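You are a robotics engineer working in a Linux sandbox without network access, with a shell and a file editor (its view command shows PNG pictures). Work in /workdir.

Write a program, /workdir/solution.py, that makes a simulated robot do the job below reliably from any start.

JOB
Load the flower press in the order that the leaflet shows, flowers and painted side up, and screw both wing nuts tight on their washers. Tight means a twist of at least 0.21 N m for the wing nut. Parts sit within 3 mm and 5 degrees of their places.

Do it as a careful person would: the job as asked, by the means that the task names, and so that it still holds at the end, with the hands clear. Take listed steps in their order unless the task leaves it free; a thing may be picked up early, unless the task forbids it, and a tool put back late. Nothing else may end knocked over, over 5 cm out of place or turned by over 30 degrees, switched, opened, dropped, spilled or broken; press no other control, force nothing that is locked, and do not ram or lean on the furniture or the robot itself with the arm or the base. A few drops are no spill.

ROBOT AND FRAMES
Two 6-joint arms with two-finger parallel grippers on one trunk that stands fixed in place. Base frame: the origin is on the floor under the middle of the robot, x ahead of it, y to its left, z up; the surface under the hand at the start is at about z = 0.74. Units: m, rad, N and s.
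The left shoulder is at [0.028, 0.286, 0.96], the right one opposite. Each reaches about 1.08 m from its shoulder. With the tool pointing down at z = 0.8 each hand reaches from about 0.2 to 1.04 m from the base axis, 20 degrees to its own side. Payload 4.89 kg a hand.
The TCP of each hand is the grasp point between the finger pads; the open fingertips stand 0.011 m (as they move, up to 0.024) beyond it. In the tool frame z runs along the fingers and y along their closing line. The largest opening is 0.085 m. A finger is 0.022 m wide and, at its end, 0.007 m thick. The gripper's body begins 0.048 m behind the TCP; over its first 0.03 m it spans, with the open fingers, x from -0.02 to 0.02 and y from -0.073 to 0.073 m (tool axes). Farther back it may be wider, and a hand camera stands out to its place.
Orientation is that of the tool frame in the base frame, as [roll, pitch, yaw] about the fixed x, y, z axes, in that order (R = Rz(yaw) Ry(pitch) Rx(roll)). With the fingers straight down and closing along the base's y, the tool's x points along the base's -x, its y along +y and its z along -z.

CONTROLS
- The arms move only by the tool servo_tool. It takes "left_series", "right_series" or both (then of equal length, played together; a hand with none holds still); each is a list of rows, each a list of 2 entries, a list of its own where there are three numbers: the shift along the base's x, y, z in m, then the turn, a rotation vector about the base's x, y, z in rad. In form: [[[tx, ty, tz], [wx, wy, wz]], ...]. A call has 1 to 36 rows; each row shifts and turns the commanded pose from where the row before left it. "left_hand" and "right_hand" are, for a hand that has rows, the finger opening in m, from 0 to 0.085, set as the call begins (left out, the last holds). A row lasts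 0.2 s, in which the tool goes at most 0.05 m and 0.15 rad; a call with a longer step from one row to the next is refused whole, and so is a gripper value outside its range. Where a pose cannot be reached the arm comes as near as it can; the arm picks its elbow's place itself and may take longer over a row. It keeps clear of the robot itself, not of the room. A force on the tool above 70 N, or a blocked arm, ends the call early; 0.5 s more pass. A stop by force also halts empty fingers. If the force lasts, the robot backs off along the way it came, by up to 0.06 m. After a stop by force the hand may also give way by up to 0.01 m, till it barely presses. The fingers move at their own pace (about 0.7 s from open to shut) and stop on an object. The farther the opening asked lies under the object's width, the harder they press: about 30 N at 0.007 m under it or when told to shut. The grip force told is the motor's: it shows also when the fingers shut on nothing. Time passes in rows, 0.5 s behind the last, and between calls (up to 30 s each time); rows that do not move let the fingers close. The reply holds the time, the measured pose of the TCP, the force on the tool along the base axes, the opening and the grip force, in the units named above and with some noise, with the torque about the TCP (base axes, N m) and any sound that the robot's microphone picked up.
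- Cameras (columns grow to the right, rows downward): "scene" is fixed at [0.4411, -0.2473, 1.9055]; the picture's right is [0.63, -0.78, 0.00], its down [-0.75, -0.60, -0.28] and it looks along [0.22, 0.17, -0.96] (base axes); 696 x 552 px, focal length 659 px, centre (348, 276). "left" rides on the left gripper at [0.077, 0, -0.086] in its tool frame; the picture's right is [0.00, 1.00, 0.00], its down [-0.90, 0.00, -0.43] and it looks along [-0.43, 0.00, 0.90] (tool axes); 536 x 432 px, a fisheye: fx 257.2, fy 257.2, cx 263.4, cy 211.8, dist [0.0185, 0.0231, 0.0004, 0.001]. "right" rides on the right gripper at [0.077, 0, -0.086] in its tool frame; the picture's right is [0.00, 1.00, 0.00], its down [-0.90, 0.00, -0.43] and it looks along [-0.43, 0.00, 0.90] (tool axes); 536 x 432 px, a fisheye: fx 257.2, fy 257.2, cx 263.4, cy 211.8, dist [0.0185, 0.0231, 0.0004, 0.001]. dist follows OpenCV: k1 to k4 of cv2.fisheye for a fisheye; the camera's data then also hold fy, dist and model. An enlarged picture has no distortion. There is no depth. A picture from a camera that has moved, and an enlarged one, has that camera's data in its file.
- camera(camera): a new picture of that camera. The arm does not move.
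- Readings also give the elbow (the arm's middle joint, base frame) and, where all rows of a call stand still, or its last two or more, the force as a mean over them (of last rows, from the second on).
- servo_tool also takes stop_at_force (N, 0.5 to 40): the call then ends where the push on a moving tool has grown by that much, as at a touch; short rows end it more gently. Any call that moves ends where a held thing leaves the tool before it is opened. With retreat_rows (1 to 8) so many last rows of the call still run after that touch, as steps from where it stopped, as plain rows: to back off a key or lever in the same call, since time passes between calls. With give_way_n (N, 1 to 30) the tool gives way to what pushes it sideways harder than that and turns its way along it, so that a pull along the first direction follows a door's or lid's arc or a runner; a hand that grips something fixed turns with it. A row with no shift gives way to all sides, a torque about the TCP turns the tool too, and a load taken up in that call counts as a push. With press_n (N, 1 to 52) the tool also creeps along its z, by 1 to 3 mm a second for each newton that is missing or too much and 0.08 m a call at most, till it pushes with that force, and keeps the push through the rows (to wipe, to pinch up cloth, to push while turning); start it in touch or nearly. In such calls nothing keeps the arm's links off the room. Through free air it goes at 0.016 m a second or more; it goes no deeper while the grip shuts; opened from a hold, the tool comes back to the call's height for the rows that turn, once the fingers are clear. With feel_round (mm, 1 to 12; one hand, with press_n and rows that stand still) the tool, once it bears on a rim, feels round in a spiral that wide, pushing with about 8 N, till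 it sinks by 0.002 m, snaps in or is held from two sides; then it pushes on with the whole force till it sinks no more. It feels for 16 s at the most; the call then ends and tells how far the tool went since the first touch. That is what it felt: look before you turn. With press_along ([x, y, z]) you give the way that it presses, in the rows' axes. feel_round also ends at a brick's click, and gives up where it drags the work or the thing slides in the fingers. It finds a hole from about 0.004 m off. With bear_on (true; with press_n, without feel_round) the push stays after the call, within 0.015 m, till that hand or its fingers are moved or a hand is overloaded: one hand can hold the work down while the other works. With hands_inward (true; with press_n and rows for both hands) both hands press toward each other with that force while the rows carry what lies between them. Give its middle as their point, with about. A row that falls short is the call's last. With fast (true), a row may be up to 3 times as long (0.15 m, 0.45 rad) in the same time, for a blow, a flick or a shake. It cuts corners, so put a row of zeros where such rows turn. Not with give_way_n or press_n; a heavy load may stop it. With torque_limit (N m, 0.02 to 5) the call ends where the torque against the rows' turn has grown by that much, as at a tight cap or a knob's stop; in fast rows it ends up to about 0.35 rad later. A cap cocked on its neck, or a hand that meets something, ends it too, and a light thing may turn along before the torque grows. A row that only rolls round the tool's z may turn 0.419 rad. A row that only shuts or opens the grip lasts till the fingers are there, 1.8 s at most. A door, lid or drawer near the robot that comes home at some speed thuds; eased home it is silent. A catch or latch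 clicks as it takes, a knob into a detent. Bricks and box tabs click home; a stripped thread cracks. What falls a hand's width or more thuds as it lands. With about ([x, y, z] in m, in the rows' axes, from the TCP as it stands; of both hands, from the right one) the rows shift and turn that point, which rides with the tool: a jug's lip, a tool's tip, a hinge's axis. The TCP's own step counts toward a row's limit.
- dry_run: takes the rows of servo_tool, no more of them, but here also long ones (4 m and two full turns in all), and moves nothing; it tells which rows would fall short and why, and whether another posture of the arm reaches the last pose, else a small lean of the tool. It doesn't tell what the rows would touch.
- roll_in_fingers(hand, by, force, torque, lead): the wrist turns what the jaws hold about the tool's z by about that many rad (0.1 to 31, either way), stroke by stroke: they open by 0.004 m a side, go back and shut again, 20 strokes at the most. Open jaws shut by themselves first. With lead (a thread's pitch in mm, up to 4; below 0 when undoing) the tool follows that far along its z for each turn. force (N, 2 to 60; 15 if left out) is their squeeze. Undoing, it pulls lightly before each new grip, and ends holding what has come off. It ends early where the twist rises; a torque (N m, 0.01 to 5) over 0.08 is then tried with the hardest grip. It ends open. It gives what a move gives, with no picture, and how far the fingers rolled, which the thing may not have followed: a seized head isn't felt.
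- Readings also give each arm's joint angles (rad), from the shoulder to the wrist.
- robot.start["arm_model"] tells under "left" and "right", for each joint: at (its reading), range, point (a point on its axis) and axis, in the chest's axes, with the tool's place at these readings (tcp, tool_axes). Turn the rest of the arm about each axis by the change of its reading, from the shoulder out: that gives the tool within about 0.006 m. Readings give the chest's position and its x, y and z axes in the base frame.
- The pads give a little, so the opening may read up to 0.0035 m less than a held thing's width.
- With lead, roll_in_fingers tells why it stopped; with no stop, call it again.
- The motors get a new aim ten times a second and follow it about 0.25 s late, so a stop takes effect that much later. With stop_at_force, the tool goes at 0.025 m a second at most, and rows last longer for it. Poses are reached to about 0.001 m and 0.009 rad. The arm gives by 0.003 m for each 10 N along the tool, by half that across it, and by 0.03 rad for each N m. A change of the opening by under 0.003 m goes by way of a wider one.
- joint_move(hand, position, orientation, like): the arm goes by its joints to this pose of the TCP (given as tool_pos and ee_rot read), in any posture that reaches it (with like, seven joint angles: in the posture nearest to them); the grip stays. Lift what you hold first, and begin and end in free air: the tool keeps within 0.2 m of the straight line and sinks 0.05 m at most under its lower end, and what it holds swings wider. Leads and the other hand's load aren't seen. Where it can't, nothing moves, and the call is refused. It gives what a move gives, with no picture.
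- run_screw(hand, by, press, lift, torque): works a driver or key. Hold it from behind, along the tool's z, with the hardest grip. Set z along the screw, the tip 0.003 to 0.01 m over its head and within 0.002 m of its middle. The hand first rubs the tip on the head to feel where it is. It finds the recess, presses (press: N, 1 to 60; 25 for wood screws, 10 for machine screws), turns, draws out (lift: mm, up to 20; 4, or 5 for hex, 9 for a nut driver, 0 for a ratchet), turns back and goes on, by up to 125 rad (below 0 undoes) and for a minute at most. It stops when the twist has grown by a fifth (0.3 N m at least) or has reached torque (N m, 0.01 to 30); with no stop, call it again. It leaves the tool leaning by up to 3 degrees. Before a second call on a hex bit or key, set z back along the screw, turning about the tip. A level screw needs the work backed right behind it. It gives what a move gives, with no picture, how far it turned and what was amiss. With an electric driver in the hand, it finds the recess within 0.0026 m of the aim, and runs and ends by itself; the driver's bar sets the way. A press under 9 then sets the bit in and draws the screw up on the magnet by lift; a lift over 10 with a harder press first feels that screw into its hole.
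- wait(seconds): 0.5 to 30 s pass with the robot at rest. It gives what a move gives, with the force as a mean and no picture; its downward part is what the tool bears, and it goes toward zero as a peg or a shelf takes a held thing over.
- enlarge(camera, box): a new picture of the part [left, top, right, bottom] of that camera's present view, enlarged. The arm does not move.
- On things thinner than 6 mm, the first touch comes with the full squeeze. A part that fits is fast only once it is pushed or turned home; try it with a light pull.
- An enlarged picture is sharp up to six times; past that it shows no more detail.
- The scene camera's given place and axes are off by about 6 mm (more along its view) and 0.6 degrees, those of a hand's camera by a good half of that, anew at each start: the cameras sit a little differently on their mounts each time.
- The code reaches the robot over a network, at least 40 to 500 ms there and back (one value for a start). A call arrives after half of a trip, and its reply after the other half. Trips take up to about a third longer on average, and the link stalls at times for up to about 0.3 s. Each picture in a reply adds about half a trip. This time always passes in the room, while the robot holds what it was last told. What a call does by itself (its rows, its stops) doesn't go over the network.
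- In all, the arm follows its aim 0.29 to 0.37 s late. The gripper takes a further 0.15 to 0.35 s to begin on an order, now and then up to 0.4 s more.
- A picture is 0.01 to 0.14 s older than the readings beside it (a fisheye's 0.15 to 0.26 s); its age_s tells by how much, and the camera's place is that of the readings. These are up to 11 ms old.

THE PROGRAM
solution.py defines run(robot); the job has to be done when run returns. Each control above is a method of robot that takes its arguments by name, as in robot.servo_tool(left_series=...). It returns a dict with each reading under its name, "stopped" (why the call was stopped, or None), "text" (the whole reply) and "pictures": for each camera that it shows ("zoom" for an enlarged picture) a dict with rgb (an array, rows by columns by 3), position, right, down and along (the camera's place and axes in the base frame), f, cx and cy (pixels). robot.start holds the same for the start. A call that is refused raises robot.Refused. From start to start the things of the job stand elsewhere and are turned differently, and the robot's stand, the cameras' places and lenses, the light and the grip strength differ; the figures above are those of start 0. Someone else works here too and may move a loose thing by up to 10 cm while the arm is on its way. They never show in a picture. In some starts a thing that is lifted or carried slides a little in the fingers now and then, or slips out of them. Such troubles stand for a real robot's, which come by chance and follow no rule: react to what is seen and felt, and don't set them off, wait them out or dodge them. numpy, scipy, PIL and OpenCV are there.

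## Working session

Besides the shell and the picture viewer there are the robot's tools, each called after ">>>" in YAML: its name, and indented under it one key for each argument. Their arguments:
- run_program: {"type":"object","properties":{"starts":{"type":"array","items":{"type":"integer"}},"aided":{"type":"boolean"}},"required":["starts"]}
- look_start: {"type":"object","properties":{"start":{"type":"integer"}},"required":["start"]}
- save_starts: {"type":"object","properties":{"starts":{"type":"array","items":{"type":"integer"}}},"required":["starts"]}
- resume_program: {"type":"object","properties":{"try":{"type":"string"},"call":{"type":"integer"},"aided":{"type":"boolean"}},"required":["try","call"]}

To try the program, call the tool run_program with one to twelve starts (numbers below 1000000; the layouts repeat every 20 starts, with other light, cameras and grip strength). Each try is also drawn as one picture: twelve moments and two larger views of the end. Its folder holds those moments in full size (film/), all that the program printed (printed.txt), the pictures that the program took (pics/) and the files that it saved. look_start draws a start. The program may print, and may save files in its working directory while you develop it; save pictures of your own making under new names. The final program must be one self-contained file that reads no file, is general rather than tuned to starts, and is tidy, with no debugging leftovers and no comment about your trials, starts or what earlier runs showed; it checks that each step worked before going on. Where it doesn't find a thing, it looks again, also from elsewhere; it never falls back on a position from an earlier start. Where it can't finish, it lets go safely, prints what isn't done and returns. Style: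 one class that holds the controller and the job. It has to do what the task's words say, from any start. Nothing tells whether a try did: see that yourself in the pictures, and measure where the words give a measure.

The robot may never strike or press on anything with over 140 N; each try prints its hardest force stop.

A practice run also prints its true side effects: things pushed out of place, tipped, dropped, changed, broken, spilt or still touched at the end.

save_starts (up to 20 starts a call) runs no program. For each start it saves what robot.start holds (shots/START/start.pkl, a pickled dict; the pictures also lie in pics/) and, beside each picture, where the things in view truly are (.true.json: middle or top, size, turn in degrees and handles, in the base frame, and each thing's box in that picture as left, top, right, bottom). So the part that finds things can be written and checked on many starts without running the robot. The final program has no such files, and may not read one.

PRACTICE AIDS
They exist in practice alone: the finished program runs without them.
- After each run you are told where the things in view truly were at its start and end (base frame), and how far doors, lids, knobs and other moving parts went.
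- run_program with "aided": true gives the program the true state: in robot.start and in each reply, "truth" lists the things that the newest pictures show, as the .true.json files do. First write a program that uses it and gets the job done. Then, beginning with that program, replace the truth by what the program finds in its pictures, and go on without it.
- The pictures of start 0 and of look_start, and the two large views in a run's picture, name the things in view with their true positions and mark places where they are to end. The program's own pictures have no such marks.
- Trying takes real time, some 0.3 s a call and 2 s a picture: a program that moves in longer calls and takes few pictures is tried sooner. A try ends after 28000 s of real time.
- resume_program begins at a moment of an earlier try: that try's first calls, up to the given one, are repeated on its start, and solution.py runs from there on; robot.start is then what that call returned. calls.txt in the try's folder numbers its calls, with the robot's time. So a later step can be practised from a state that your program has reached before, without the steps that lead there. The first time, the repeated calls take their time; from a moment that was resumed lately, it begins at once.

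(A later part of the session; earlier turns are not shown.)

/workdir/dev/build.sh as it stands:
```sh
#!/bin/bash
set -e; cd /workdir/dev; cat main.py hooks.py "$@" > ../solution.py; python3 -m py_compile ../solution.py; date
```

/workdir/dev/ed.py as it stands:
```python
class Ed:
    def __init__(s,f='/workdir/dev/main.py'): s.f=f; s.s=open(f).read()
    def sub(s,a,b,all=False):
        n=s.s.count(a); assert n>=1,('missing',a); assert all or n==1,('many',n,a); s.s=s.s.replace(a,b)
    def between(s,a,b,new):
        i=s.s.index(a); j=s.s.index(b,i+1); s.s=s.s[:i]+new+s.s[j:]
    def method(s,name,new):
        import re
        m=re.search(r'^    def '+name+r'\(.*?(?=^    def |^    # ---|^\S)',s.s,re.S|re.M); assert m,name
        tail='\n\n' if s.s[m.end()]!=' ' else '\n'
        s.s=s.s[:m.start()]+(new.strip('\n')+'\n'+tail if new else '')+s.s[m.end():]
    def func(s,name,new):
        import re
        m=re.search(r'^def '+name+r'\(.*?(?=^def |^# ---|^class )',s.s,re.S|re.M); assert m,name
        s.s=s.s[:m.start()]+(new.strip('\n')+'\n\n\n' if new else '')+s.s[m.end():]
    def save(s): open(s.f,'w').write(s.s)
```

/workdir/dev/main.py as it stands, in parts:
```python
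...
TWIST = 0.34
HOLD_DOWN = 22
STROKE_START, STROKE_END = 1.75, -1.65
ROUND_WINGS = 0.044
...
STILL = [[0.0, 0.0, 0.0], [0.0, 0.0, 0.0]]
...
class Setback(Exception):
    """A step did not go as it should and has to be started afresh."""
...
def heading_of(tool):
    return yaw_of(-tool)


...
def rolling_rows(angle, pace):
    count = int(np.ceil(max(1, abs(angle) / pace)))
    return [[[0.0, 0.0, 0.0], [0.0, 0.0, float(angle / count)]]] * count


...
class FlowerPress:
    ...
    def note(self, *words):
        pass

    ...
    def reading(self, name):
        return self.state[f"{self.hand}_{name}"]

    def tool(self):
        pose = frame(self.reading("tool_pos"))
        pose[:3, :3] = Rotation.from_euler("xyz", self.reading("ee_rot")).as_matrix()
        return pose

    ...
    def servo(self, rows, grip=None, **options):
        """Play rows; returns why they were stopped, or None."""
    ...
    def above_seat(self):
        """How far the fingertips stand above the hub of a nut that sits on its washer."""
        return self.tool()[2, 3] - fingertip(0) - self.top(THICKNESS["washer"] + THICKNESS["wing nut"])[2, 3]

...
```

View /workdir/runs/019_start30/film.png

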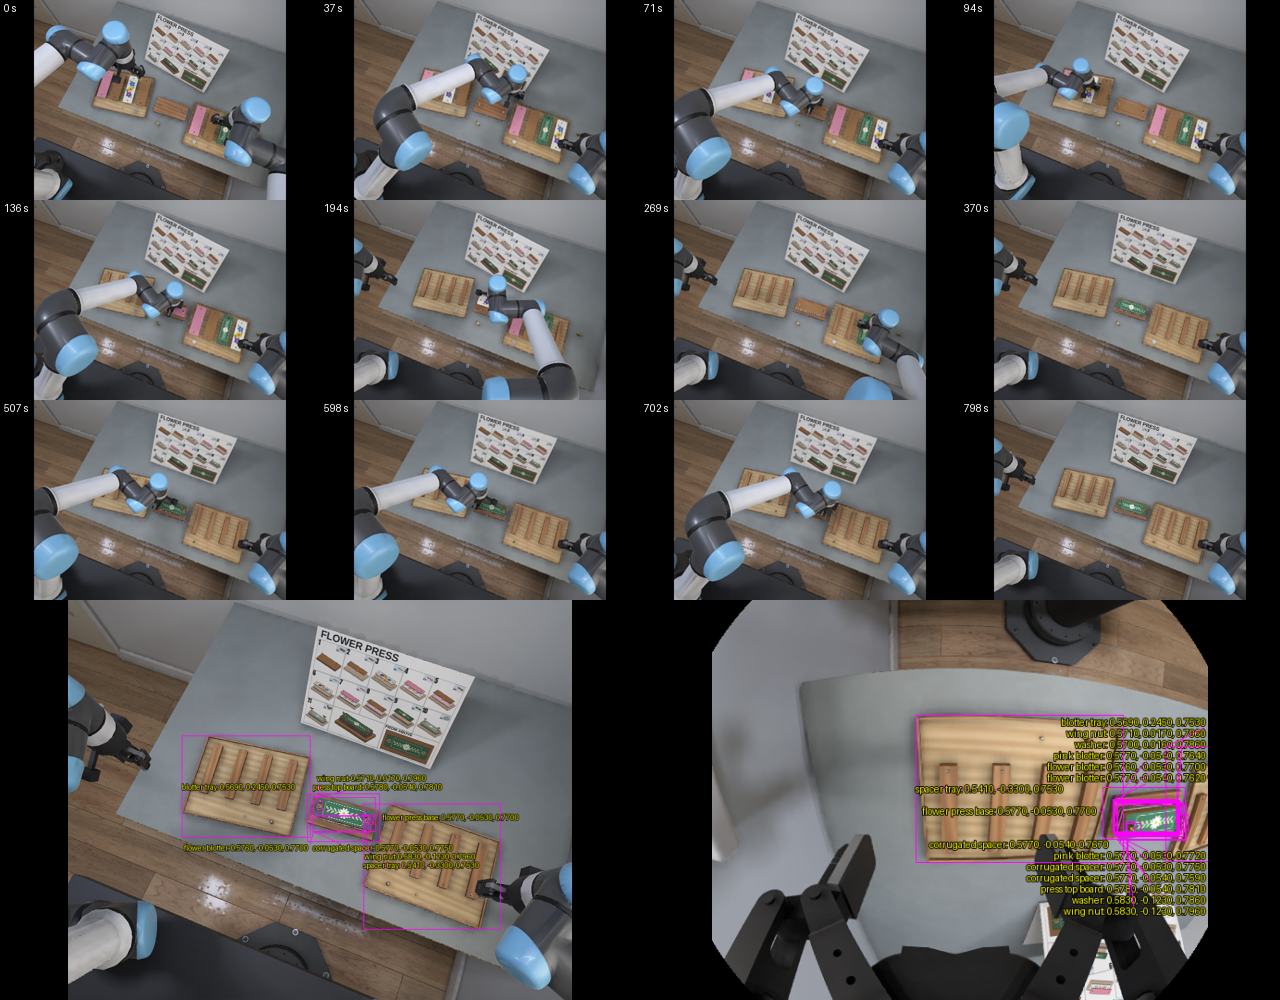

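```bash
cd /workdir/dev; cat > e6.py <<'E'
from ed import Ed
e=Ed()
e.method('stroke','''
    def stroke(self, hard):
        """Shut the fingers and turn the nut on; returns after what angle its twist stopped the turn, or None."""
        heading = heading_of(self.tool())
        turn = STROKE_END - heading
        if hard:
            self.servo([STILL] * 4, SLOT, press_n=6)
            first = max(turn, -0.5)
            stopped = self.servo([STILL] * 3 + rolling_rows(first, 0.08) + rolling_rows(turn - first, 0.15), 0.0,
                                 press_n=HOLD_DOWN, torque_limit=TWIST)
        else:
            stopped = self.servo([STILL] * 4 + rolling_rows(turn, 0.415), SLOT, press_n=6, torque_limit=0.14)
        self.note("stroke", hard, round(self.above_seat(), 4), self.reading("tool_pos"), round(heading, 2), round(heading_of(self.tool()), 2), self.reading("width"), self.reading("wrist_force"), self.reading("wrist_torque"))
        if not -0.002 < self.above_seat() < 0.009 or self.reading("width") > 0.0095:
            raise Setback("the fingers are not on the wing nut's hub")
        return heading - heading_of(self.tool()) if "torque" in (stopped or "") else None
''')
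e.sub('TWIST = 0.34','TWIST = 0.36')
e.sub('ROUND_WINGS = 0.044','SLOT, ROUND_WINGS = 0.0045, 0.044')
e.sub('and the opening at which the fingers pass round the wings.','and the openings at which the fingers drive the wings and pass round them.')
e.sub('for _ in range(24):','for _ in range(30):')
e.save()
E
python3 e6.py; ./build.sh
```

```text
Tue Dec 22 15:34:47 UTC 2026
```

>>> run_program:
  starts: [57,59,40,56,50,55,41,42,43,44,45,46]
  aided: true

```text
start 57: the program ran to its end; ended at 847 s after 434 calls; force stops 0; side effects: none; picture: runs/020_start57/film.png
truly, at the start (base frame, m): flower press base middle [0.676, 0.022, 0.77], turned 150.0 degrees; corrugated spacer middle [0.683, 0.202, 0.764], turned -5.0 degrees; flower blotter middle [0.689, 0.28, 0.763], turned -5.0 degrees; pink blotter middle [0.7, -0.16, 0.763], turned -5.0 degrees; corrugated spacer middle [0.693, -0.238, 0.764], turned -5.0 degrees; flower blotter middle [0.681, -0.394, 0.763], turned -5.0 degrees; pink blotter middle [0.703, 0.435, 0.763], turned -5.0 degrees; corrugated spacer middle [0.696, 0.358, 0.764], turned -5.0 degrees; press top board middle [0.687, -0.316, 0.767], turned -5.0 degrees; washer middle [0.566, 0.229, 0.762], turned -95.0 degrees; washer middle [0.581, -0.168, 0.762], turned -95.0 degrees; wing nut middle [0.485, 0.388, 0.749], turned 23.0 degrees; wing nut middle [0.494, -0.268, 0.749], turned 17.0 degrees; spacer tray middle [0.668, -0.275, 0.753], turned -95.0 degrees; blotter tray middle [0.671, 0.321, 0.753], turned -95.0 degrees
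truly, at the end (base frame, m): flower press base middle [0.675, 0.021, 0.77], turned 152.0 degrees; corrugated spacer middle [0.676, 0.021, 0.767], turned -29.0 degrees; flower blotter middle [0.675, 0.02, 0.762], turned -28.0 degrees; pink blotter middle [0.676, 0.022, 0.772], turned -28.0 degrees; corrugated spacer middle [0.676, 0.021, 0.775], turned -28.0 degrees; flower blotter middle [0.676, 0.022, 0.77], turned -28.0 degrees; pink blotter middle [0.675, 0.021, 0.764], turned -28.0 degrees; corrugated spacer middle [0.675, 0.021, 0.759], turned -28.0 degrees; press top board middle [0.676, 0.021, 0.781], turned -28.0 degrees; washer middle [0.614, 0.054, 0.786], turned -99.0 degrees; washer middle [0.737, -0.012, 0.786], turned -98.0 degrees; wing nut middle [0.614, 0.054, 0.796], turned -14.0 degrees; wing nut middle [0.737, -0.012, 0.796], turned -14.0 degrees; blotter tray middle [0.671, 0.321, 0.753], turned -95.0 degrees; spacer tray middle [0.667, -0.274, 0.753], turned -95.0 degrees
The press is loaded and both wing nuts are tight.

start 59: the program ran to its end; ended at 852 s after 452 calls; force stops 0; side effects: none; picture: runs/020_start59/film.png
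truly, at the start (base frame, m): flower press base middle [0.68, 0.012, 0.77], turned 148.0 degrees; corrugated spacer middle [0.744, 0.171, 0.764], turned -3.0 degrees; flower blotter middle [0.747, 0.249, 0.763], turned -3.0 degrees; pink blotter middle [0.717, -0.145, 0.763], turned -1.0 degrees; corrugated spacer middle [0.715, -0.223, 0.764], turned -1.0 degrees; flower blotter middle [0.712, -0.379, 0.763], turned -1.0 degrees; pink blotter middle [0.754, 0.405, 0.763], turned -3.0 degrees; corrugated spacer middle [0.751, 0.327, 0.764], turned -3.0 degrees; press top board middle [0.714, -0.301, 0.767], turned -1.0 degrees; washer middle [0.627, 0.193, 0.762], turned -93.0 degrees; washer middle [0.599, -0.159, 0.762], turned -91.0 degrees; wing nut middle [0.542, 0.347, 0.749], turned -105.0 degrees; wing nut middle [0.534, -0.12, 0.749], turned 161.0 degrees; spacer tray middle [0.692, -0.261, 0.753], turned -91.0 degrees; blotter tray middle [0.727, 0.289, 0.753], turned -93.0 degrees; flower press leaflet middle [1.027, 0.031, 0.873], turned -105.0 degrees
truly, at the end (base frame, m): flower press base middle [0.679, 0.013, 0.77], turned 149.0 degrees; corrugated spacer middle [0.68, 0.013, 0.767], turned -31.0 degrees; flower blotter middle [0.68, 0.013, 0.762], turned -31.0 degrees; pink blotter middle [0.679, 0.014, 0.772], turned -31.0 degrees; corrugated spacer middle [0.68, 0.013, 0.775], turned -31.0 degrees; flower blotter middle [0.679, 0.013, 0.77], turned -32.0 degrees; pink blotter middle [0.68, 0.013, 0.764], turned -31.0 degrees; corrugated spacer middle [0.68, 0.014, 0.759], turned -31.0 degrees; press top board middle [0.68, 0.014, 0.781], turned -31.0 degrees; washer middle [0.62, 0.05, 0.786], turned -96.0 degrees; washer middle [0.738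, -0.023, 0.786], turned -93.0 degrees; wing nut middle [0.619, 0.05, 0.796], turned -142.0 degrees; wing nut middle [0.739, -0.023, 0.796], turned 135.0 degrees; spacer tray middle [0.692, -0.261, 0.753], turned -91.0 degrees; blotter tray middle [0.727, 0.289, 0.753], turned -93.0 degrees
The press is loaded and both wing nuts are tight.

start 40: the program ran to its end; ended at 937 s after 432 calls; force stops 0; side effects: none; picture: runs/020_start40/film.png
truly, at the start (base frame, m): flower press base middle [0.777, -0.057, 0.77], turned 37.0 degrees; corrugated spacer middle [0.726, 0.104, 0.764], turned -3.0 degrees; flower blotter middle [0.73, 0.182, 0.763], turned -3.0 degrees; pink blotter middle [0.719, -0.217, 0.763], turned -2.0 degrees; corrugated spacer middle [0.716, -0.295, 0.764], turned -2.0 degrees; flower blotter middle [0.71, -0.45, 0.763], turned -2.0 degrees; pink blotter middle [0.739, 0.338, 0.763], turned -3.0 degrees; corrugated spacer middle [0.735, 0.26, 0.764], turned -3.0 degrees; press top board middle [0.713, -0.373, 0.767], turned -2.0 degrees; washer middle [0.609, 0.128, 0.762], turned -93.0 degrees; washer middle [0.6, -0.229, 0.762], turned -92.0 degrees; wing nut middle [0.741, 0.455, 0.749], turned -106.0 degrees; wing nut middle [0.768, -0.567, 0.749], turned -155.0 degrees; spacer tray middle [0.692, -0.333, 0.753], turned -92.0 degrees; blotter tray middle [0.711, 0.222, 0.753], turned -93.0 degrees
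truly, at the end (base frame, m): flower press base middle [0.777, -0.059, 0.77], turned 35.0 degrees; corrugated spacer middle [0.776, -0.06, 0.759], turned 35.0 degrees; flower blotter middle [0.776, -0.06, 0.762], turned 35.0 degrees; pink blotter middle [0.777, -0.06, 0.772], turned 35.0 degrees; corrugated spacer middle [0.776, -0.059, 0.775], turned 35.0 degrees; flower blotter middle [0.777, -0.06, 0.77], turned 35.0 degrees; pink blotter middle [0.777, -0.06, 0.764], turned 35.0 degrees; corrugated spacer middle [0.777, -0.06, 0.767], turned 35.0 degrees; press top board middle [0.776, -0.059, 0.781], turned 35.0 degrees; washer middle [0.72, -0.099, 0.786], turned -99.0 degrees; washer middle [0.834, -0.019, 0.786], turned -101.0 degrees; wing nut middle [0.72, -0.1, 0.796], turned -171.0 degrees; wing nut middle [0.834, -0.019, 0.796], turned -174.0 degrees; spacer tray middle [0.692, -0.333, 0.753], turned -92.0 degrees; blotter tray middle [0.711, 0.222, 0.753], turned -93.0 degrees
The press is loaded and both wing nuts are tight.

start 56: the program ran to its end; ended at 940 s after 509 calls; force stops 0; side effects: none; picture: runs/020_start56/film.png
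truly, at the start (base frame, m): flower press base middle [0.688, -0.11, 0.77], turned -78.0 degrees; corrugated spacer middle [0.749, 0.108, 0.764], turned 8.0 degrees; flower blotter middle [0.739, 0.186, 0.763], turned 8.0 degrees; pink blotter middle [0.749, -0.274, 0.763], turned 1.0 degrees; corrugated spacer middle [0.751, -0.352, 0.764], turned 1.0 degrees; flower blotter middle [0.753, -0.508, 0.763], turned 1.0 degrees; pink blotter middle [0.719, 0.34, 0.763], turned 8.0 degrees; corrugated spacer middle [0.729, 0.263, 0.764], turned 8.0 degrees; press top board middle [0.752, -0.43, 0.767], turned 1.0 degrees; washer middle [0.63, 0.11, 0.762], turned -82.0 degrees; washer middle [0.631, -0.293, 0.762], turned -89.0 degrees; wing nut middle [0.52, 0.08, 0.749], turned 140.0 degrees; wing nut middle [0.756, -0.619, 0.749], turned -36.0 degrees; spacer tray middle [0.729, -0.391, 0.753], turned -89.0 degrees; blotter tray middle [0.712, 0.221, 0.753], turned -82.0 degrees
truly, at the end (base frame, m): flower press base middle [0.685, -0.11, 0.77], turned -78.0 degrees; corrugated spacer middle [0.684, -0.11, 0.767], turned -78.0 degrees; flower blotter middle [0.685, -0.11, 0.762], turned -78.0 degrees; pink blotter middle [0.686, -0.11, 0.772], turned -78.0 degrees; corrugated spacer middle [0.685, -0.11, 0.775], turned -78.0 degrees; flower blotter middle [0.685, -0.111, 0.77], turned -78.0 degrees; pink blotter middle [0.686, -0.111, 0.764], turned -78.0 degrees; corrugated spacer middle [0.686, -0.111, 0.759], turned -78.0 degrees; press top board middle [0.686, -0.11, 0.781], turned -78.0 degrees; washer middle [0.671, -0.042, 0.786], turned -76.0 degrees; washer middle [0.7, -0.178, 0.786], turned -87.0 degrees; wing nut middle [0.671, -0.042, 0.796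], turned 108.0 degrees; wing nut middle [0.699, -0.179, 0.796], turned -23.0 degrees; spacer tray middle [0.729, -0.391, 0.753], turned -89.0 degrees; blotter tray middle [0.712, 0.221, 0.753], turned -82.0 degrees
The press is loaded and both wing nuts are tight.

start 50: the program ran to its end; ended at 710 s after 426 calls; force stops 0; side effects: none; picture: runs/020_start50/film.png
truly, at the start (base frame, m): flower press base middle [0.573, -0.051, 0.77], turned -87.0 degrees; corrugated spacer middle [0.608, 0.132, 0.764], turned 8.0 degrees; flower blotter middle [0.597, 0.209, 0.763], turned 8.0 degrees; pink blotter middle [0.562, -0.213, 0.763], turned 1.0 degrees; corrugated spacer middle [0.563, -0.291, 0.764], turned 1.0 degrees; flower blotter middle [0.565, -0.447, 0.763], turned 1.0 degrees; pink blotter middle [0.574, 0.364, 0.763], turned 8.0 degrees; corrugated spacer middle [0.585, 0.286, 0.764], turned 8.0 degrees; press top board middle [0.564, -0.369, 0.767], turned 1.0 degrees; washer middle [0.489, 0.132, 0.762], turned -82.0 degrees; washer middle [0.444, -0.232, 0.762], turned -89.0 degrees; wing nut middle [0.469, -0.011, 0.749], turned -130.0 degrees; wing nut middle [0.609, -0.553, 0.749], turned 81.0 degrees; spacer tray middle [0.542, -0.33, 0.753], turned -89.0 degrees; blotter tray middle [0.569, 0.245, 0.753], turned -82.0 degrees; flower press leaflet middle [0.87, -0.01, 0.873], turned -101.0 degrees
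truly, at the end (base frame, m): flower press base middle [0.572, -0.05, 0.77], turned -89.0 degrees; corrugated spacer middle [0.573, -0.05, 0.767], turned -89.0 degrees; flower blotter middle [0.573, -0.05, 0.762], turned -88.0 degrees; pink blotter middle [0.573, -0.05, 0.771], turned -89.0 degrees; corrugated spacer middle [0.572, -0.051, 0.774], turned -88.0 degrees; flower blotter middle [0.573, -0.05, 0.77], turned -89.0 degrees; pink blotter middle [0.572, -0.051, 0.764], turned -89.0 degrees; corrugated spacer middle [0.572, -0.05, 0.759], turned -88.0 degrees; press top board middle [0.571, -0.05, 0.781], turned -89.0 degrees; washer middle [0.574, -0.12, 0.786], turned -67.0 degrees; washer middle [0.57, 0.019, 0.786], turned -87.0 degrees; wing nut middle [0.469, -0.011, 0.749], turned -130.0 degrees; wing nut middle [0.617, -0.506, 0.749], turned -102.0 degrees; spacer tray middle [0.542, -0.33, 0.753], turned -89.0 degrees; blotter tray middle [0.569, 0.245, 0.753], turned -82.0 degrees
Stopped: the part has slipped out of the fingers. Not done: setting on wing nut 1, setting on wing nut 2, tightening wing nut 2, tightening wing nut 1, checking wing nut 2

start 55: the program ran to its end; ended at 788 s after 467 calls; force stops 0; side effects: none; picture: runs/020_start55/film.png
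truly, at the start (base frame, m): flower press base middle [0.755, -0.013, 0.77], turned -177.0 degrees; corrugated spacer middle [0.734, 0.15, 0.764], turned 3.0 degrees; flower blotter middle [0.73, 0.228, 0.763], turned 3.0 degrees; pink blotter middle [0.713, -0.192, 0.763], turned -1.0 degrees; corrugated spacer middle [0.712, -0.27, 0.764], turned -1.0 degrees; flower blotter middle [0.709, -0.426, 0.763], turned -1.0 degrees; pink blotter middle [0.722, 0.384, 0.763], turned 3.0 degrees; corrugated spacer middle [0.726, 0.306, 0.764], turned 3.0 degrees; press top board middle [0.71, -0.348, 0.767], turned -1.0 degrees; washer middle [0.616, 0.161, 0.762], turned -87.0 degrees; washer middle [0.595, -0.207, 0.762], turned -91.0 degrees; wing nut middle [0.542, -0.034, 0.749], turned 112.0 degrees; wing nut middle [0.774, -0.556, 0.749], turned 87.0 degrees; spacer tray middle [0.689, -0.308, 0.753], turned -91.0 degrees; blotter tray middle [0.706, 0.266, 0.753], turned -87.0 degrees
truly, at the end (base frame, m): flower press base middle [0.755, -0.012, 0.77], turned -177.0 degrees; corrugated spacer middle [0.755, -0.012, 0.767], turned 3.0 degrees; flower blotter middle [0.755, -0.012, 0.762], turned 3.0 degrees; pink blotter middle [0.756, -0.012, 0.772], turned 3.0 degrees; corrugated spacer middle [0.755, -0.013, 0.775], turned 3.0 degrees; flower blotter middle [0.755, -0.012, 0.77], turned 3.0 degrees; pink blotter middle [0.755, -0.012, 0.764], turned 3.0 degrees; corrugated spacer middle [0.755, -0.013, 0.759], turned 3.0 degrees; press top board middle [0.755, -0.012, 0.781], turned 3.0 degrees; washer middle [0.686, -0.016, 0.786], turned -84.0 degrees; washer middle [0.825, -0.009, 0.787], turned -97.0 degrees; wing nut middle [0.685, -0.016, 0.796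], turned 74.0 degrees; wing nut middle [0.782, -0.012, 0.795], turned 131.0 degrees; spacer tray middle [0.689, -0.308, 0.753], turned -91.0 degrees; blotter tray middle [0.706, 0.266, 0.753], turned -87.0 degrees
Stopped: the wing nut does not stand on its bolt. Not done: tightening wing nut 1, checking wing nut 2

start 41: the program ran to its end; ended at 763 s after 447 calls; force stops 0; side effects: none; picture: runs/020_start41/film.png
truly, at the start (base frame, m): flower press base middle [0.622, -0.094, 0.77], turned 161.0 degrees; corrugated spacer middle [0.655, 0.136, 0.764], turned 20.0 degrees; flower blotter middle [0.628, 0.21, 0.763], turned 20.0 degrees; pink blotter middle [0.661, -0.268, 0.763], turned -15.0 degrees; corrugated spacer middle [0.641, -0.343, 0.764], turned -15.0 degrees; flower blotter middle [0.601, -0.494, 0.763], turned -15.0 degrees; pink blotter middle [0.575, 0.356, 0.763], turned 20.0 degrees; corrugated spacer middle [0.601, 0.283, 0.764], turned 20.0 degrees; press top board middle [0.621, -0.419, 0.766], turned -15.0 degrees; washer middle [0.538, 0.112, 0.762], turned -70.0 degrees; washer middle [0.543, -0.254, 0.762], turned -105.0 degrees; wing nut middle [0.484, 0.238, 0.757], turned 89.0 degrees; wing nut middle [0.481, -0.444, 0.757], turned 147.0 degrees; spacer tray middle [0.61, -0.375, 0.753], turned -105.0 degrees; blotter tray middle [0.594, 0.239, 0.753], turned -70.0 degrees; flower press leaflet middle [0.909, -0.164, 0.873], turned -84.0 degrees
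truly, at the end (base frame, m): flower press base middle [0.623, -0.087, 0.77], turned 167.0 degrees; corrugated spacer middle [0.623, -0.087, 0.767], turned -13.0 degrees; flower blotter middle [0.623, -0.087, 0.762], turned -14.0 degrees; pink blotter middle [0.623, -0.088, 0.772], turned -13.0 degrees; corrugated spacer middle [0.624, -0.087, 0.775], turned -13.0 degrees; flower blotter middle [0.623, -0.088, 0.77], turned -13.0 degrees; pink blotter middle [0.624, -0.087, 0.764], turned -13.0 degrees; corrugated spacer middle [0.623, -0.087, 0.759], turned -14.0 degrees; press top board middle [0.623, -0.087, 0.781], turned -13.0 degrees; washer middle [0.556, -0.071, 0.786], turned -60.0 degrees; washer middle [0.691, -0.103, 0.786], turned -112.0 degrees; wing nut middle [0.555, -0.071, 0.796], turned 57.0 degrees; wing nut middle [0.691, -0.104, 0.796], turned 123.0 degrees; spacer tray middle [0.61, -0.375, 0.753], turned -105.0 degrees; blotter tray middle [0.594, 0.239, 0.753], turned -70.0 degrees
The press is loaded and both wing nuts are tight.

start 42: the program ran to its end; ended at 785 s after 435 calls; force stops 0; side effects: none; picture: runs/020_start42/film.png
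truly, at the start (base frame, m): flower press base middle [0.606, -0.099, 0.77], turned -168.0 degrees; corrugated spacer middle [0.654, 0.082, 0.764], turned -8.0 degrees; flower blotter middle [0.665, 0.159, 0.763], turned -8.0 degrees; pink blotter middle [0.674, -0.305, 0.763], turned -1.0 degrees; corrugated spacer middle [0.674, -0.383, 0.764], turned -1.0 degrees; flower blotter middle [0.672, -0.539, 0.763], turned -1.0 degrees; pink blotter middle [0.687, 0.314, 0.763], turned -8.0 degrees; corrugated spacer middle [0.676, 0.236, 0.764], turned -8.0 degrees; press top board middle [0.673, -0.461, 0.767], turned -1.0 degrees; washer middle [0.54, 0.115, 0.762], turned -98.0 degrees; washer middle [0.556, -0.32, 0.762], turned -91.0 degrees; wing nut middle [0.456, -0.016, 0.749], turned -22.0 degrees; wing nut middle [0.739, -0.221, 0.749], turned -142.0 degrees; spacer tray middle [0.651, -0.421, 0.753], turned -91.0 degrees; flower press leaflet middle [0.931, -0.153, 0.873], turned -97.0 degrees; blotter tray middle [0.649, 0.201, 0.753], turned -98.0 degrees
truly, at the end (base frame, m): flower press base middle [0.603, -0.097, 0.77], turned -172.0 degrees; corrugated spacer middle [0.602, -0.097, 0.767], turned 8.0 degrees; flower blotter middle [0.603, -0.097, 0.762], turned 8.0 degrees; pink blotter middle [0.603, -0.097, 0.772], turned 8.0 degrees; corrugated spacer middle [0.603, -0.098, 0.775], turned 9.0 degrees; flower blotter middle [0.604, -0.098, 0.77], turned 8.0 degrees; pink blotter middle [0.603, -0.097, 0.764], turned 8.0 degrees; corrugated spacer middle [0.604, -0.096, 0.759], turned 8.0 degrees; press top board middle [0.603, -0.098, 0.781], turned 9.0 degrees; washer middle [0.534, -0.107, 0.786], turned -112.0 degrees; washer middle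 [0.672, -0.087, 0.786], turned -95.0 degrees; wing nut middle [0.672, -0.087, 0.796], turned -52.0 degrees; wing nut middle [0.534, -0.107, 0.796], turned 178.0 degrees; spacer tray middle [0.651, -0.421, 0.753], turned -91.0 degrees; blotter tray middle [0.649, 0.201, 0.753], turned -98.0 degrees
The press is loaded and both wing nuts are tight.

start 43: the program ran to its end; ended at 833 s after 457 calls; force stops 0; side effects: none; picture: runs/020_start43/film.png
truly, at the start (base frame, m): flower press base middle [0.71, -0.023, 0.77], turned 156.0 degrees; corrugated spacer middle [0.672, 0.15, 0.764], turned 7.0 degrees; flower blotter middle [0.662, 0.228, 0.763], turned 7.0 degrees; pink blotter middle [0.71, -0.253, 0.763], turned -19.0 degrees; corrugated spacer middle [0.685, -0.326, 0.764], turned -19.0 degrees; flower blotter middle [0.635, -0.474, 0.763], turned -19.0 degrees; pink blotter middle [0.643, 0.382, 0.763], turned 7.0 degrees; corrugated spacer middle [0.653, 0.305, 0.764], turned 7.0 degrees; press top board middle [0.66, -0.4, 0.767], turned -19.0 degrees; washer middle [0.553, 0.153, 0.762], turned -83.0 degrees; washer middle [0.593, -0.231, 0.762], turned -109.0 degrees; wing nut middle [0.543, -0.093, 0.749], turned -100.0 degrees; wing nut middle [0.515, 0.05, 0.749], turned -170.0 degrees; blotter tray middle [0.636, 0.264, 0.753], turned -83.0 degrees; spacer tray middle [0.652, -0.356, 0.753], turned -109.0 degrees
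truly, at the end (base frame, m): flower press base middle [0.706, -0.019, 0.77], turned 156.0 degrees; corrugated spacer middle [0.706, -0.019, 0.767], turned -24.0 degrees; flower blotter middle [0.707, -0.019, 0.762], turned -24.0 degrees; pink blotter middle [0.706, -0.019, 0.772], turned -24.0 degrees; corrugated spacer middle [0.707, -0.019, 0.775], turned -24.0 degrees; flower blotter middle [0.706, -0.02, 0.77], turned -24.0 degrees; pink blotter middle [0.706, -0.02, 0.764], turned -24.0 degrees; corrugated spacer middle [0.707, -0.019, 0.759], turned -24.0 degrees; press top board middle [0.707, -0.02, 0.781], turned -24.0 degrees; washer middle [0.643, 0.009, 0.786], turned -76.0 degrees; washer middle [0.77, -0.047, 0.786], turned -111.0 degrees; wing nut middle [0.643, 0.009, 0.796], turned -146.0 degrees; wing nut middle [0.77, -0.048, 0.796], turned 162.0 degrees; spacer tray middle [0.652, -0.356, 0.753], turned -109.0 degrees; blotter tray middle [0.636, 0.264, 0.753], turned -83.0 degrees
The press is loaded and both wing nuts are tight.

start 44: the program ran to its end; ended at 836 s after 445 calls; force stops 0; side effects: none; picture: runs/020_start44/film.png
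truly, at the start (base frame, m): flower press base middle [0.658, 0.087, 0.77], turned 165.0 degrees; corrugated spacer middle [0.664, 0.235, 0.764], turned -7.0 degrees; flower blotter middle [0.674, 0.312, 0.763], turned -7.0 degrees; pink blotter middle [0.632, -0.092, 0.763], turned 17.0 degrees; corrugated spacer middle [0.655, -0.166, 0.764], turned 17.0 degrees; flower blotter middle [0.702, -0.315, 0.763], turned 17.0 degrees; pink blotter middle [0.693, 0.467, 0.763], turned -7.0 degrees; corrugated spacer middle [0.683, 0.39, 0.764], turned -7.0 degrees; press top board middle [0.679, -0.241, 0.767], turned 17.0 degrees; washer middle [0.549, 0.266, 0.762], turned -97.0 degrees; washer middle [0.524, -0.143, 0.762], turned -73.0 degrees; wing nut middle [0.542, 0.304, 0.757], turned 143.0 degrees; wing nut middle [0.566, -0.269, 0.757], turned -37.0 degrees; spacer tray middle [0.646, -0.21, 0.753], turned -73.0 degrees; blotter tray middle [0.657, 0.354, 0.753], turned -97.0 degrees; flower press leaflet middle [0.969, 0.156, 0.873], turned -88.0 degrees
truly, at the end (base frame, m): flower press base middle [0.655, 0.09, 0.77], turned 165.0 degrees; corrugated spacer middle [0.654, 0.09, 0.767], turned -15.0 degrees; flower blotter middle [0.655, 0.089, 0.762], turned -15.0 degrees; pink blotter middle [0.654, 0.09, 0.772], turned -15.0 degrees; corrugated spacer middle [0.654, 0.09, 0.775], turned -15.0 degrees; flower blotter middle [0.655, 0.089, 0.77], turned -15.0 degrees; pink blotter middle [0.654, 0.09, 0.764], turned -15.0 degrees; corrugated spacer middle [0.654, 0.09, 0.759], turned -15.0 degrees; press top board middle [0.655, 0.089, 0.781], turned -16.0 degrees; washer middle [0.587, 0.109, 0.786], turned -65.0 degrees; wing nut middle [0.722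, 0.071, 0.796], turned 114.0 degrees; wing nut middle [0.587, 0.108, 0.796], turned -74.0 degrees; blotter tray middle [0.657, 0.354, 0.753], turned -97.0 degrees; spacer tray middle [0.646, -0.21, 0.753], turned -73.0 degrees
The press is loaded and both wing nuts are tight.

start 45: the program ran to its end; ended at 982 s after 633 calls; force stops 0; side effects: none; picture: runs/020_start45/film.png
truly, at the start (base frame, m): flower press base middle [0.575, -0.084, 0.77], turned -174.0 degrees; corrugated spacer middle [0.627, 0.167, 0.764], turned -3.0 degrees; flower blotter middle [0.632, 0.245, 0.763], turned -3.0 degrees; pink blotter middle [0.655, -0.245, 0.763], turned -10.0 degrees; corrugated spacer middle [0.641, -0.321, 0.764], turned -10.0 degrees; flower blotter middle [0.614, -0.475, 0.763], turned -10.0 degrees; pink blotter middle [0.641, 0.4, 0.763], turned -3.0 degrees; corrugated spacer middle [0.636, 0.323, 0.764], turned -3.0 degrees; press top board middle [0.627, -0.398, 0.767], turned -10.0 degrees; washer middle [0.51, 0.191, 0.762], turned -93.0 degrees; washer middle [0.536, -0.24, 0.762], turned -100.0 degrees; wing nut middle [0.424, 0.202, 0.749], turned 117.0 degrees; wing nut middle [0.423, -0.277, 0.749], turned 111.0 degrees; spacer tray middle [0.613, -0.356, 0.753], turned -100.0 degrees; blotter tray middle [0.612, 0.285, 0.753], turned -93.0 degrees; flower press leaflet middle [0.909, 0.028, 0.873], turned -95.0 degrees
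truly, at the end (base frame, m): flower press base middle [0.575, -0.084, 0.77], turned -174.0 degrees; corrugated spacer middle [0.575, -0.084, 0.767], turned 6.0 degrees; flower blotter middle [0.574, -0.084, 0.762], turned 7.0 degrees; pink blotter middle [0.575, -0.084, 0.771], turned 6.0 degrees; corrugated spacer middle [0.575, -0.084, 0.774], turned 7.0 degrees; flower blotter middle [0.575, -0.085, 0.77], turned 6.0 degrees; pink blotter middle [0.575, -0.084, 0.764], turned 6.0 degrees; corrugated spacer middle [0.574, -0.085, 0.759], turned 7.0 degrees; press top board middle [0.574, -0.085, 0.781], turned 6.0 degrees; washer middle [0.505, -0.092, 0.786], turned -97.0 degrees; washer middle [0.644, -0.077, 0.786], turned -110.0 degrees; wing nut middle [0.424, 0.202, 0.749], turned 117.0 degrees; wing nut middle [0.644, -0.076, 0.802], turned 121.0 degrees; spacer tray middle [0.613, -0.356, 0.753], turned -100.0 degrees; blotter tray middle [0.612, 0.285, 0.753], turned -93.0 degrees
Stopped: no wing nut is in sight. Not done: setting on wing nut 2, tightening wing nut 2, tightening wing nut 1, checking wing nut 2

start 46: the program ran to its end; ended at 909 s after 450 calls; force stops 0; side effects: none; picture: runs/020_start46/film.png
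truly, at the start (base frame, m): flower press base middle [0.761, -0.079, 0.77], turned 165.0 degrees; corrugated spacer middle [0.741, 0.128, 0.764], turned 9.0 degrees; flower blotter middle [0.729, 0.205, 0.763], turned 9.0 degrees; pink blotter middle [0.749, -0.262, 0.763], turned -6.0 degrees; corrugated spacer middle [0.741, -0.34, 0.764], turned -6.0 degrees; flower blotter middle [0.726, -0.495, 0.763], turned -6.0 degrees; pink blotter middle [0.704, 0.359, 0.763], turned 9.0 degrees; corrugated spacer middle [0.716, 0.282, 0.764], turned 9.0 degrees; press top board middle [0.734, -0.418, 0.767], turned -6.0 degrees; washer middle [0.622, 0.126, 0.762], turned -81.0 degrees; washer middle [0.63, -0.268, 0.762], turned -96.0 degrees; wing nut middle [0.563, -0.009, 0.749], turned 157.0 degrees; wing nut middle [0.564, -0.141, 0.749], turned -29.0 degrees; spacer tray middle [0.716, -0.377, 0.753], turned -96.0 degrees; blotter tray middle [0.701, 0.24, 0.753], turned -81.0 degrees
truly, at the end (base frame, m): flower press base middle [0.75, -0.084, 0.77], turned 157.0 degrees; corrugated spacer middle [0.751, -0.084, 0.767], turned -23.0 degrees; flower blotter middle [0.751, -0.084, 0.762], turned -23.0 degrees; pink blotter middle [0.751, -0.084, 0.772], turned -24.0 degrees; corrugated spacer middle [0.751, -0.084, 0.775], turned -23.0 degrees; flower blotter middle [0.751, -0.085, 0.77], turned -23.0 degrees; pink blotter middle [0.75, -0.085, 0.764], turned -23.0 degrees; corrugated spacer middle [0.751, -0.085, 0.759], turned -23.0 degrees; press top board middle [0.751, -0.084, 0.781], turned -23.0 degrees; washer middle [0.687, -0.057, 0.786], turned -78.0 degrees; washer middle [0.814, -0.112, 0.786], turned -113.0 degrees; wing nut middle [0.815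, -0.112, 0.796], turned 118.0 degrees; wing nut middle [0.686, -0.057, 0.796], turned -77.0 degrees; spacer tray middle [0.716, -0.377, 0.753], turned -96.0 degrees; blotter tray middle [0.701, 0.24, 0.753], turned -81.0 degrees
The press is loaded and both wing nuts are tight.
```

```bash
cd /workdir
for s in 57 59 40 56 50 55 41 42 43 44 45 46; do echo "== $s"; grep -E "SETBACK|Traceback" runs/020_start$s/log.txt | cut -c1-170; done
```

```text
== 57
== 59
== 40
== 56
[245 396s v81] SETBACK the washer is no longer where it was seen
[321 520s v111] SETBACK the press base cannot be measured
== 50
[308 495s v98] SETBACK the part has slipped out of the fingers
[328 529s v106] SETBACK the part has slipped out of the fingers
[348 565s v114] SETBACK the part has slipped out of the fingers
[367 599s v122] SETBACK the part has slipped out of the fingers
[386 635s v130] SETBACK the part has slipped out of the fingers
[404 668s v138] SETBACK the part has slipped out of the fingers
[423 702s v146] SETBACK the part has slipped out of the fingers
== 55
[297 464s v101] SETBACK the press base cannot be measured
[440 759s v138] SETBACK the wing nut does not stand on its bolt
[444 762s v139] SETBACK the wing nut does not stand on its bolt
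[448 766s v140] SETBACK the wing nut does not stand on its bolt
[452 770s v141] SETBACK the wing nut does not stand on its bolt
[456 774s v142] SETBACK the wing nut does not stand on its bolt
[460 778s v143] SETBACK the wing nut does not stand on its bolt
[464 782s v144] SETBACK the wing nut does not stand on its bolt
== 41
== 42
== 43
== 44
== 45
[277 423s v90] SETBACK no wing nut is in sight
[308 475s v102] SETBACK no wing nut is in sight
[391 604s v135] SETBACK no wing nut is in sight
[433 669s v153] SETBACK no wing nut is in sight
[469 727s v168] SETBACK no wing nut is in sight
[509 789s v185] SETBACK no wing nut is in sight
[554 858s v205] SETBACK no wing nut is in sight
[587 912s v218] SETBACK no wing nut is in sight
[630 975s v237] SETBACK no wing nut is in sight
== 46
```

```bash
cd /workdir; awk '/setting on wing nut 1/{f=1} f' runs/020_start50/log.txt | grep -v settled | cut -c1-200 | head -60
```

```text
[291 464s v91] STEP setting on wing nut 1
[293 467s v92] wing nut [([0.61, -0.552], -1.57, 0.49), ([0.47, -0.013], 1.05, 0.46), ([0.477, -0.025], -0.26, 0.25)]
[295 472s v93] wing nut [([0.61, -0.554], 1.47, 0.49), ([0.598, -0.552], -0.31, 0.14)]
[296 472s v94] small wing nut [ 0.6097 -0.5532  0.7479] 1.415 support 0.94
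[298 476s v95] base [ 0.5725 -0.0508  0.756 ] -1.5416 support 1.0 3
[299 476s v96] bolt [ 0.5746 -0.1205  0.8005] [ 0.03  0.23 -0.  ] support 1.0
[301 480s v97] wing nut [([0.61, -0.553], 1.47, 0.51), ([0.598, -0.553], -0.31, 0.15)]
[302 480s v98] small wing nut [ 0.6099 -0.5531  0.7481] 1.414 support 0.92
[306 491s v98] take short -0.0004 along 0 lean 0.45
[307 492s v98] grip 0.003 32.1 [0.1, 0.2, 0.5] [ 0.34  0.   27.32]
[308 495s v98] stopped: stopped in row 11 (right hand): the held thing left the tool; the commanded pose is now th [0.5975, -0.3924, 0.848]
[308 495s v98] SETBACK the part has slipped out of the fingers
[312 501s v99] base [ 0.5726 -0.0507  0.756 ] -1.5419 support 1.0 3
[314 504s v100] wing nut [([0.618, -0.505], -1.57, 0.38), ([0.624, -0.301], 0.0, 0.21), ([0.608, -0.223], 0.0, 0.2)]
[316 508s v101] wing nut [([0.617, -0.505], 1.47, 0.49), ([0.605, -0.505], 0.31, 0.14), ([0.629, -0.51], 0.1, 0.13)]
[317 508s v102] small wing nut [ 0.6172 -0.506   0.758 ] 1.376 support 0.8
[319 513s v103] base [ 0.5726 -0.0509  0.756 ] -1.5419 support 1.0 3
[320 513s v104] bolt [ 0.5748 -0.1206  0.8005] [ 0.09  0.25 -0.  ] support 1.0
[322 517s v105] wing nut [([0.618, -0.506], 1.36, 0.47), ([0.606, -0.503], 0.1, 0.16), ([0.629, -0.513], -0.1, 0.1)]
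[323 517s v106] small wing nut [ 0.6172 -0.5058  0.7574] 1.375 support 0.82
[327 528s v106] take short 0.0001 along 0 lean 0.23
[328 529s v106] grip 0.0 30.6 [0.6, 0.8, -0.8] [-0.74  0.   27.07]
[328 529s v106] SETBACK the part has slipped out of the fingers
[332 536s v107] base [ 0.5725 -0.0509  0.756 ] -1.5426 support 1.0 3
[334 540s v108] wing nut [([0.618, -0.503], 1.31, 0.44), ([0.624, -0.301], 0.0, 0.22), ([0.595, -0.302], 0.0, 0.18)]
[336 544s v109] wing nut [([0.618, -0.506], 1.47, 0.49), ([0.606, -0.501], 0.0, 0.16), ([0.629, -0.513], -0.1, 0.08)]
[337 544s v110] small wing nut [ 0.6172 -0.5059  0.7577] 1.366 support 0.88
[339 548s v111] base [ 0.5727 -0.051   0.756 ] -1.5413 support 1.0 3
[340 548s v112] bolt [ 0.5748 -0.1206  0.8005] [ 0.04  0.31 -0.  ] support 1.0
[342 553s v113] wing nut [([0.618, -0.506], 1.36, 0.47), ([0.606, -0.502], 0.1, 0.15), ([0.629, -0.512], -0.1, 0.1)]
[343 553s v114] small wing nut [ 0.6172 -0.5059  0.7578] 1.365 support 0.86
[347 564s v114] take short 0.0003 along 0 lean 0.23
[348 565s v114] grip 0.0 29.3 [-0.6, -1.0, 0.2] [ 0.56  0.   27.01]
[348 565s v114] SETBACK the part has slipped out of the fingers
[352 572s v115] base [ 0.5727 -0.0507  0.756 ] -1.5421 support 1.0 3
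[354 576s v116] wing nut [([0.618, -0.504], 1.31, 0.43), ([0.617, -0.301], 0.0, 0.3), ([0.588, -0.301], 0.0, 0.23)]
[356 580s v117] wing nut [([0.618, -0.506], 1.36, 0.5), ([0.607, -0.502], 0.1, 0.18), ([0.629, -0.512], -0.1, 0.1)]
[357 580s v118] small wing nut [ 0.6172 -0.5059  0.7576] 1.365 support 0.86
[359 584s v119] base [ 0.5727 -0.0506  0.756 ] -1.5417 support 1.0 3
[360 584s v120] bolt [ 0.5748 -0.1205  0.8005] [ 0.02  0.07 -0.  ] support 1.0
[362 588s v121] wing nut [([0.618, -0.505], 1.47, 0.49), ([0.606, -0.501], 0.0, 0.16)]
[363 588s v122] small wing nut [ 0.617  -0.5058  0.7578] 1.392 support 0.84
[366 598s v122] take short 0.001 along 0 lean 0.23
[367 599s v122] grip 0.0001 28.1 [0.1, 0.5, 0.3] [-0.41  0.   28.07]
[367 599s v122] SETBACK the part has slipped out of the fingers
[371 606s v123] base [ 0.5724 -0.051   0.756 ] -1.5425 support 1.0 3
[373 610s v124] wing nut [([0.618, -0.506], -1.57, 0.44), ([0.625, -0.301], 0.0, 0.26), ([0.532, -0.303], 0.0, 0.22)]
[375 614s v125] wing nut [([0.618, -0.505], 1.47, 0.48), ([0.606, -0.504], 0.21, 0.16), ([0.629, -0.511], 0.0, 0.1)]
[376 614s v126] small wing nut [ 0.6173 -0.5058  0.7575] 1.364 support 0.86
[378 619s v127] base [ 0.5726 -0.0505  0.756 ] -1.5422 support 1.0 3
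[379 619s v128] bolt [ 0.5747 -0.1203  0.8005] [ 0.1   0.22 -0.  ] support 1.0
[381 624s v129] wing nut [([0.617, -0.506], 1.47, 0.46), ([0.606, -0.501], 0.0, 0.14), ([0.629, -0.513], -0.21, 0.08)]
[382 624s v130] small wing nut [ 0.6171 -0.5059  0.7577] 1.39 support 0.88
[385 633s v130] take short -0.0017 along 0 lean 0.23
[386 635s v130] grip 0.0 30.9 [0.4, -0.7, 0.0] [ 0.99  0.   24.94]
[386 635s v130] SETBACK the part has slipped out of the fingers
[390 642s v131] base [ 0.5724 -0.0507  0.756 ] -1.5418 support 1.0 3
[392 646s v132] wing nut [([0.618, -0.505], 1.31, 0.38), ([0.624, -0.301], 0.0, 0.27), ([0.578, -0.302], 0.0, 0.23)]
[394 650s v133] wing nut [([0.618, -0.505], 1.36, 0.49), ([0.606, -0.502], 0.1, 0.17), ([0.629, -0.512], -0.1, 0.1)]
[395 650s v134] small wing nut [ 0.6172 -0.5058  0.7579] 1.41 support 0.86
```

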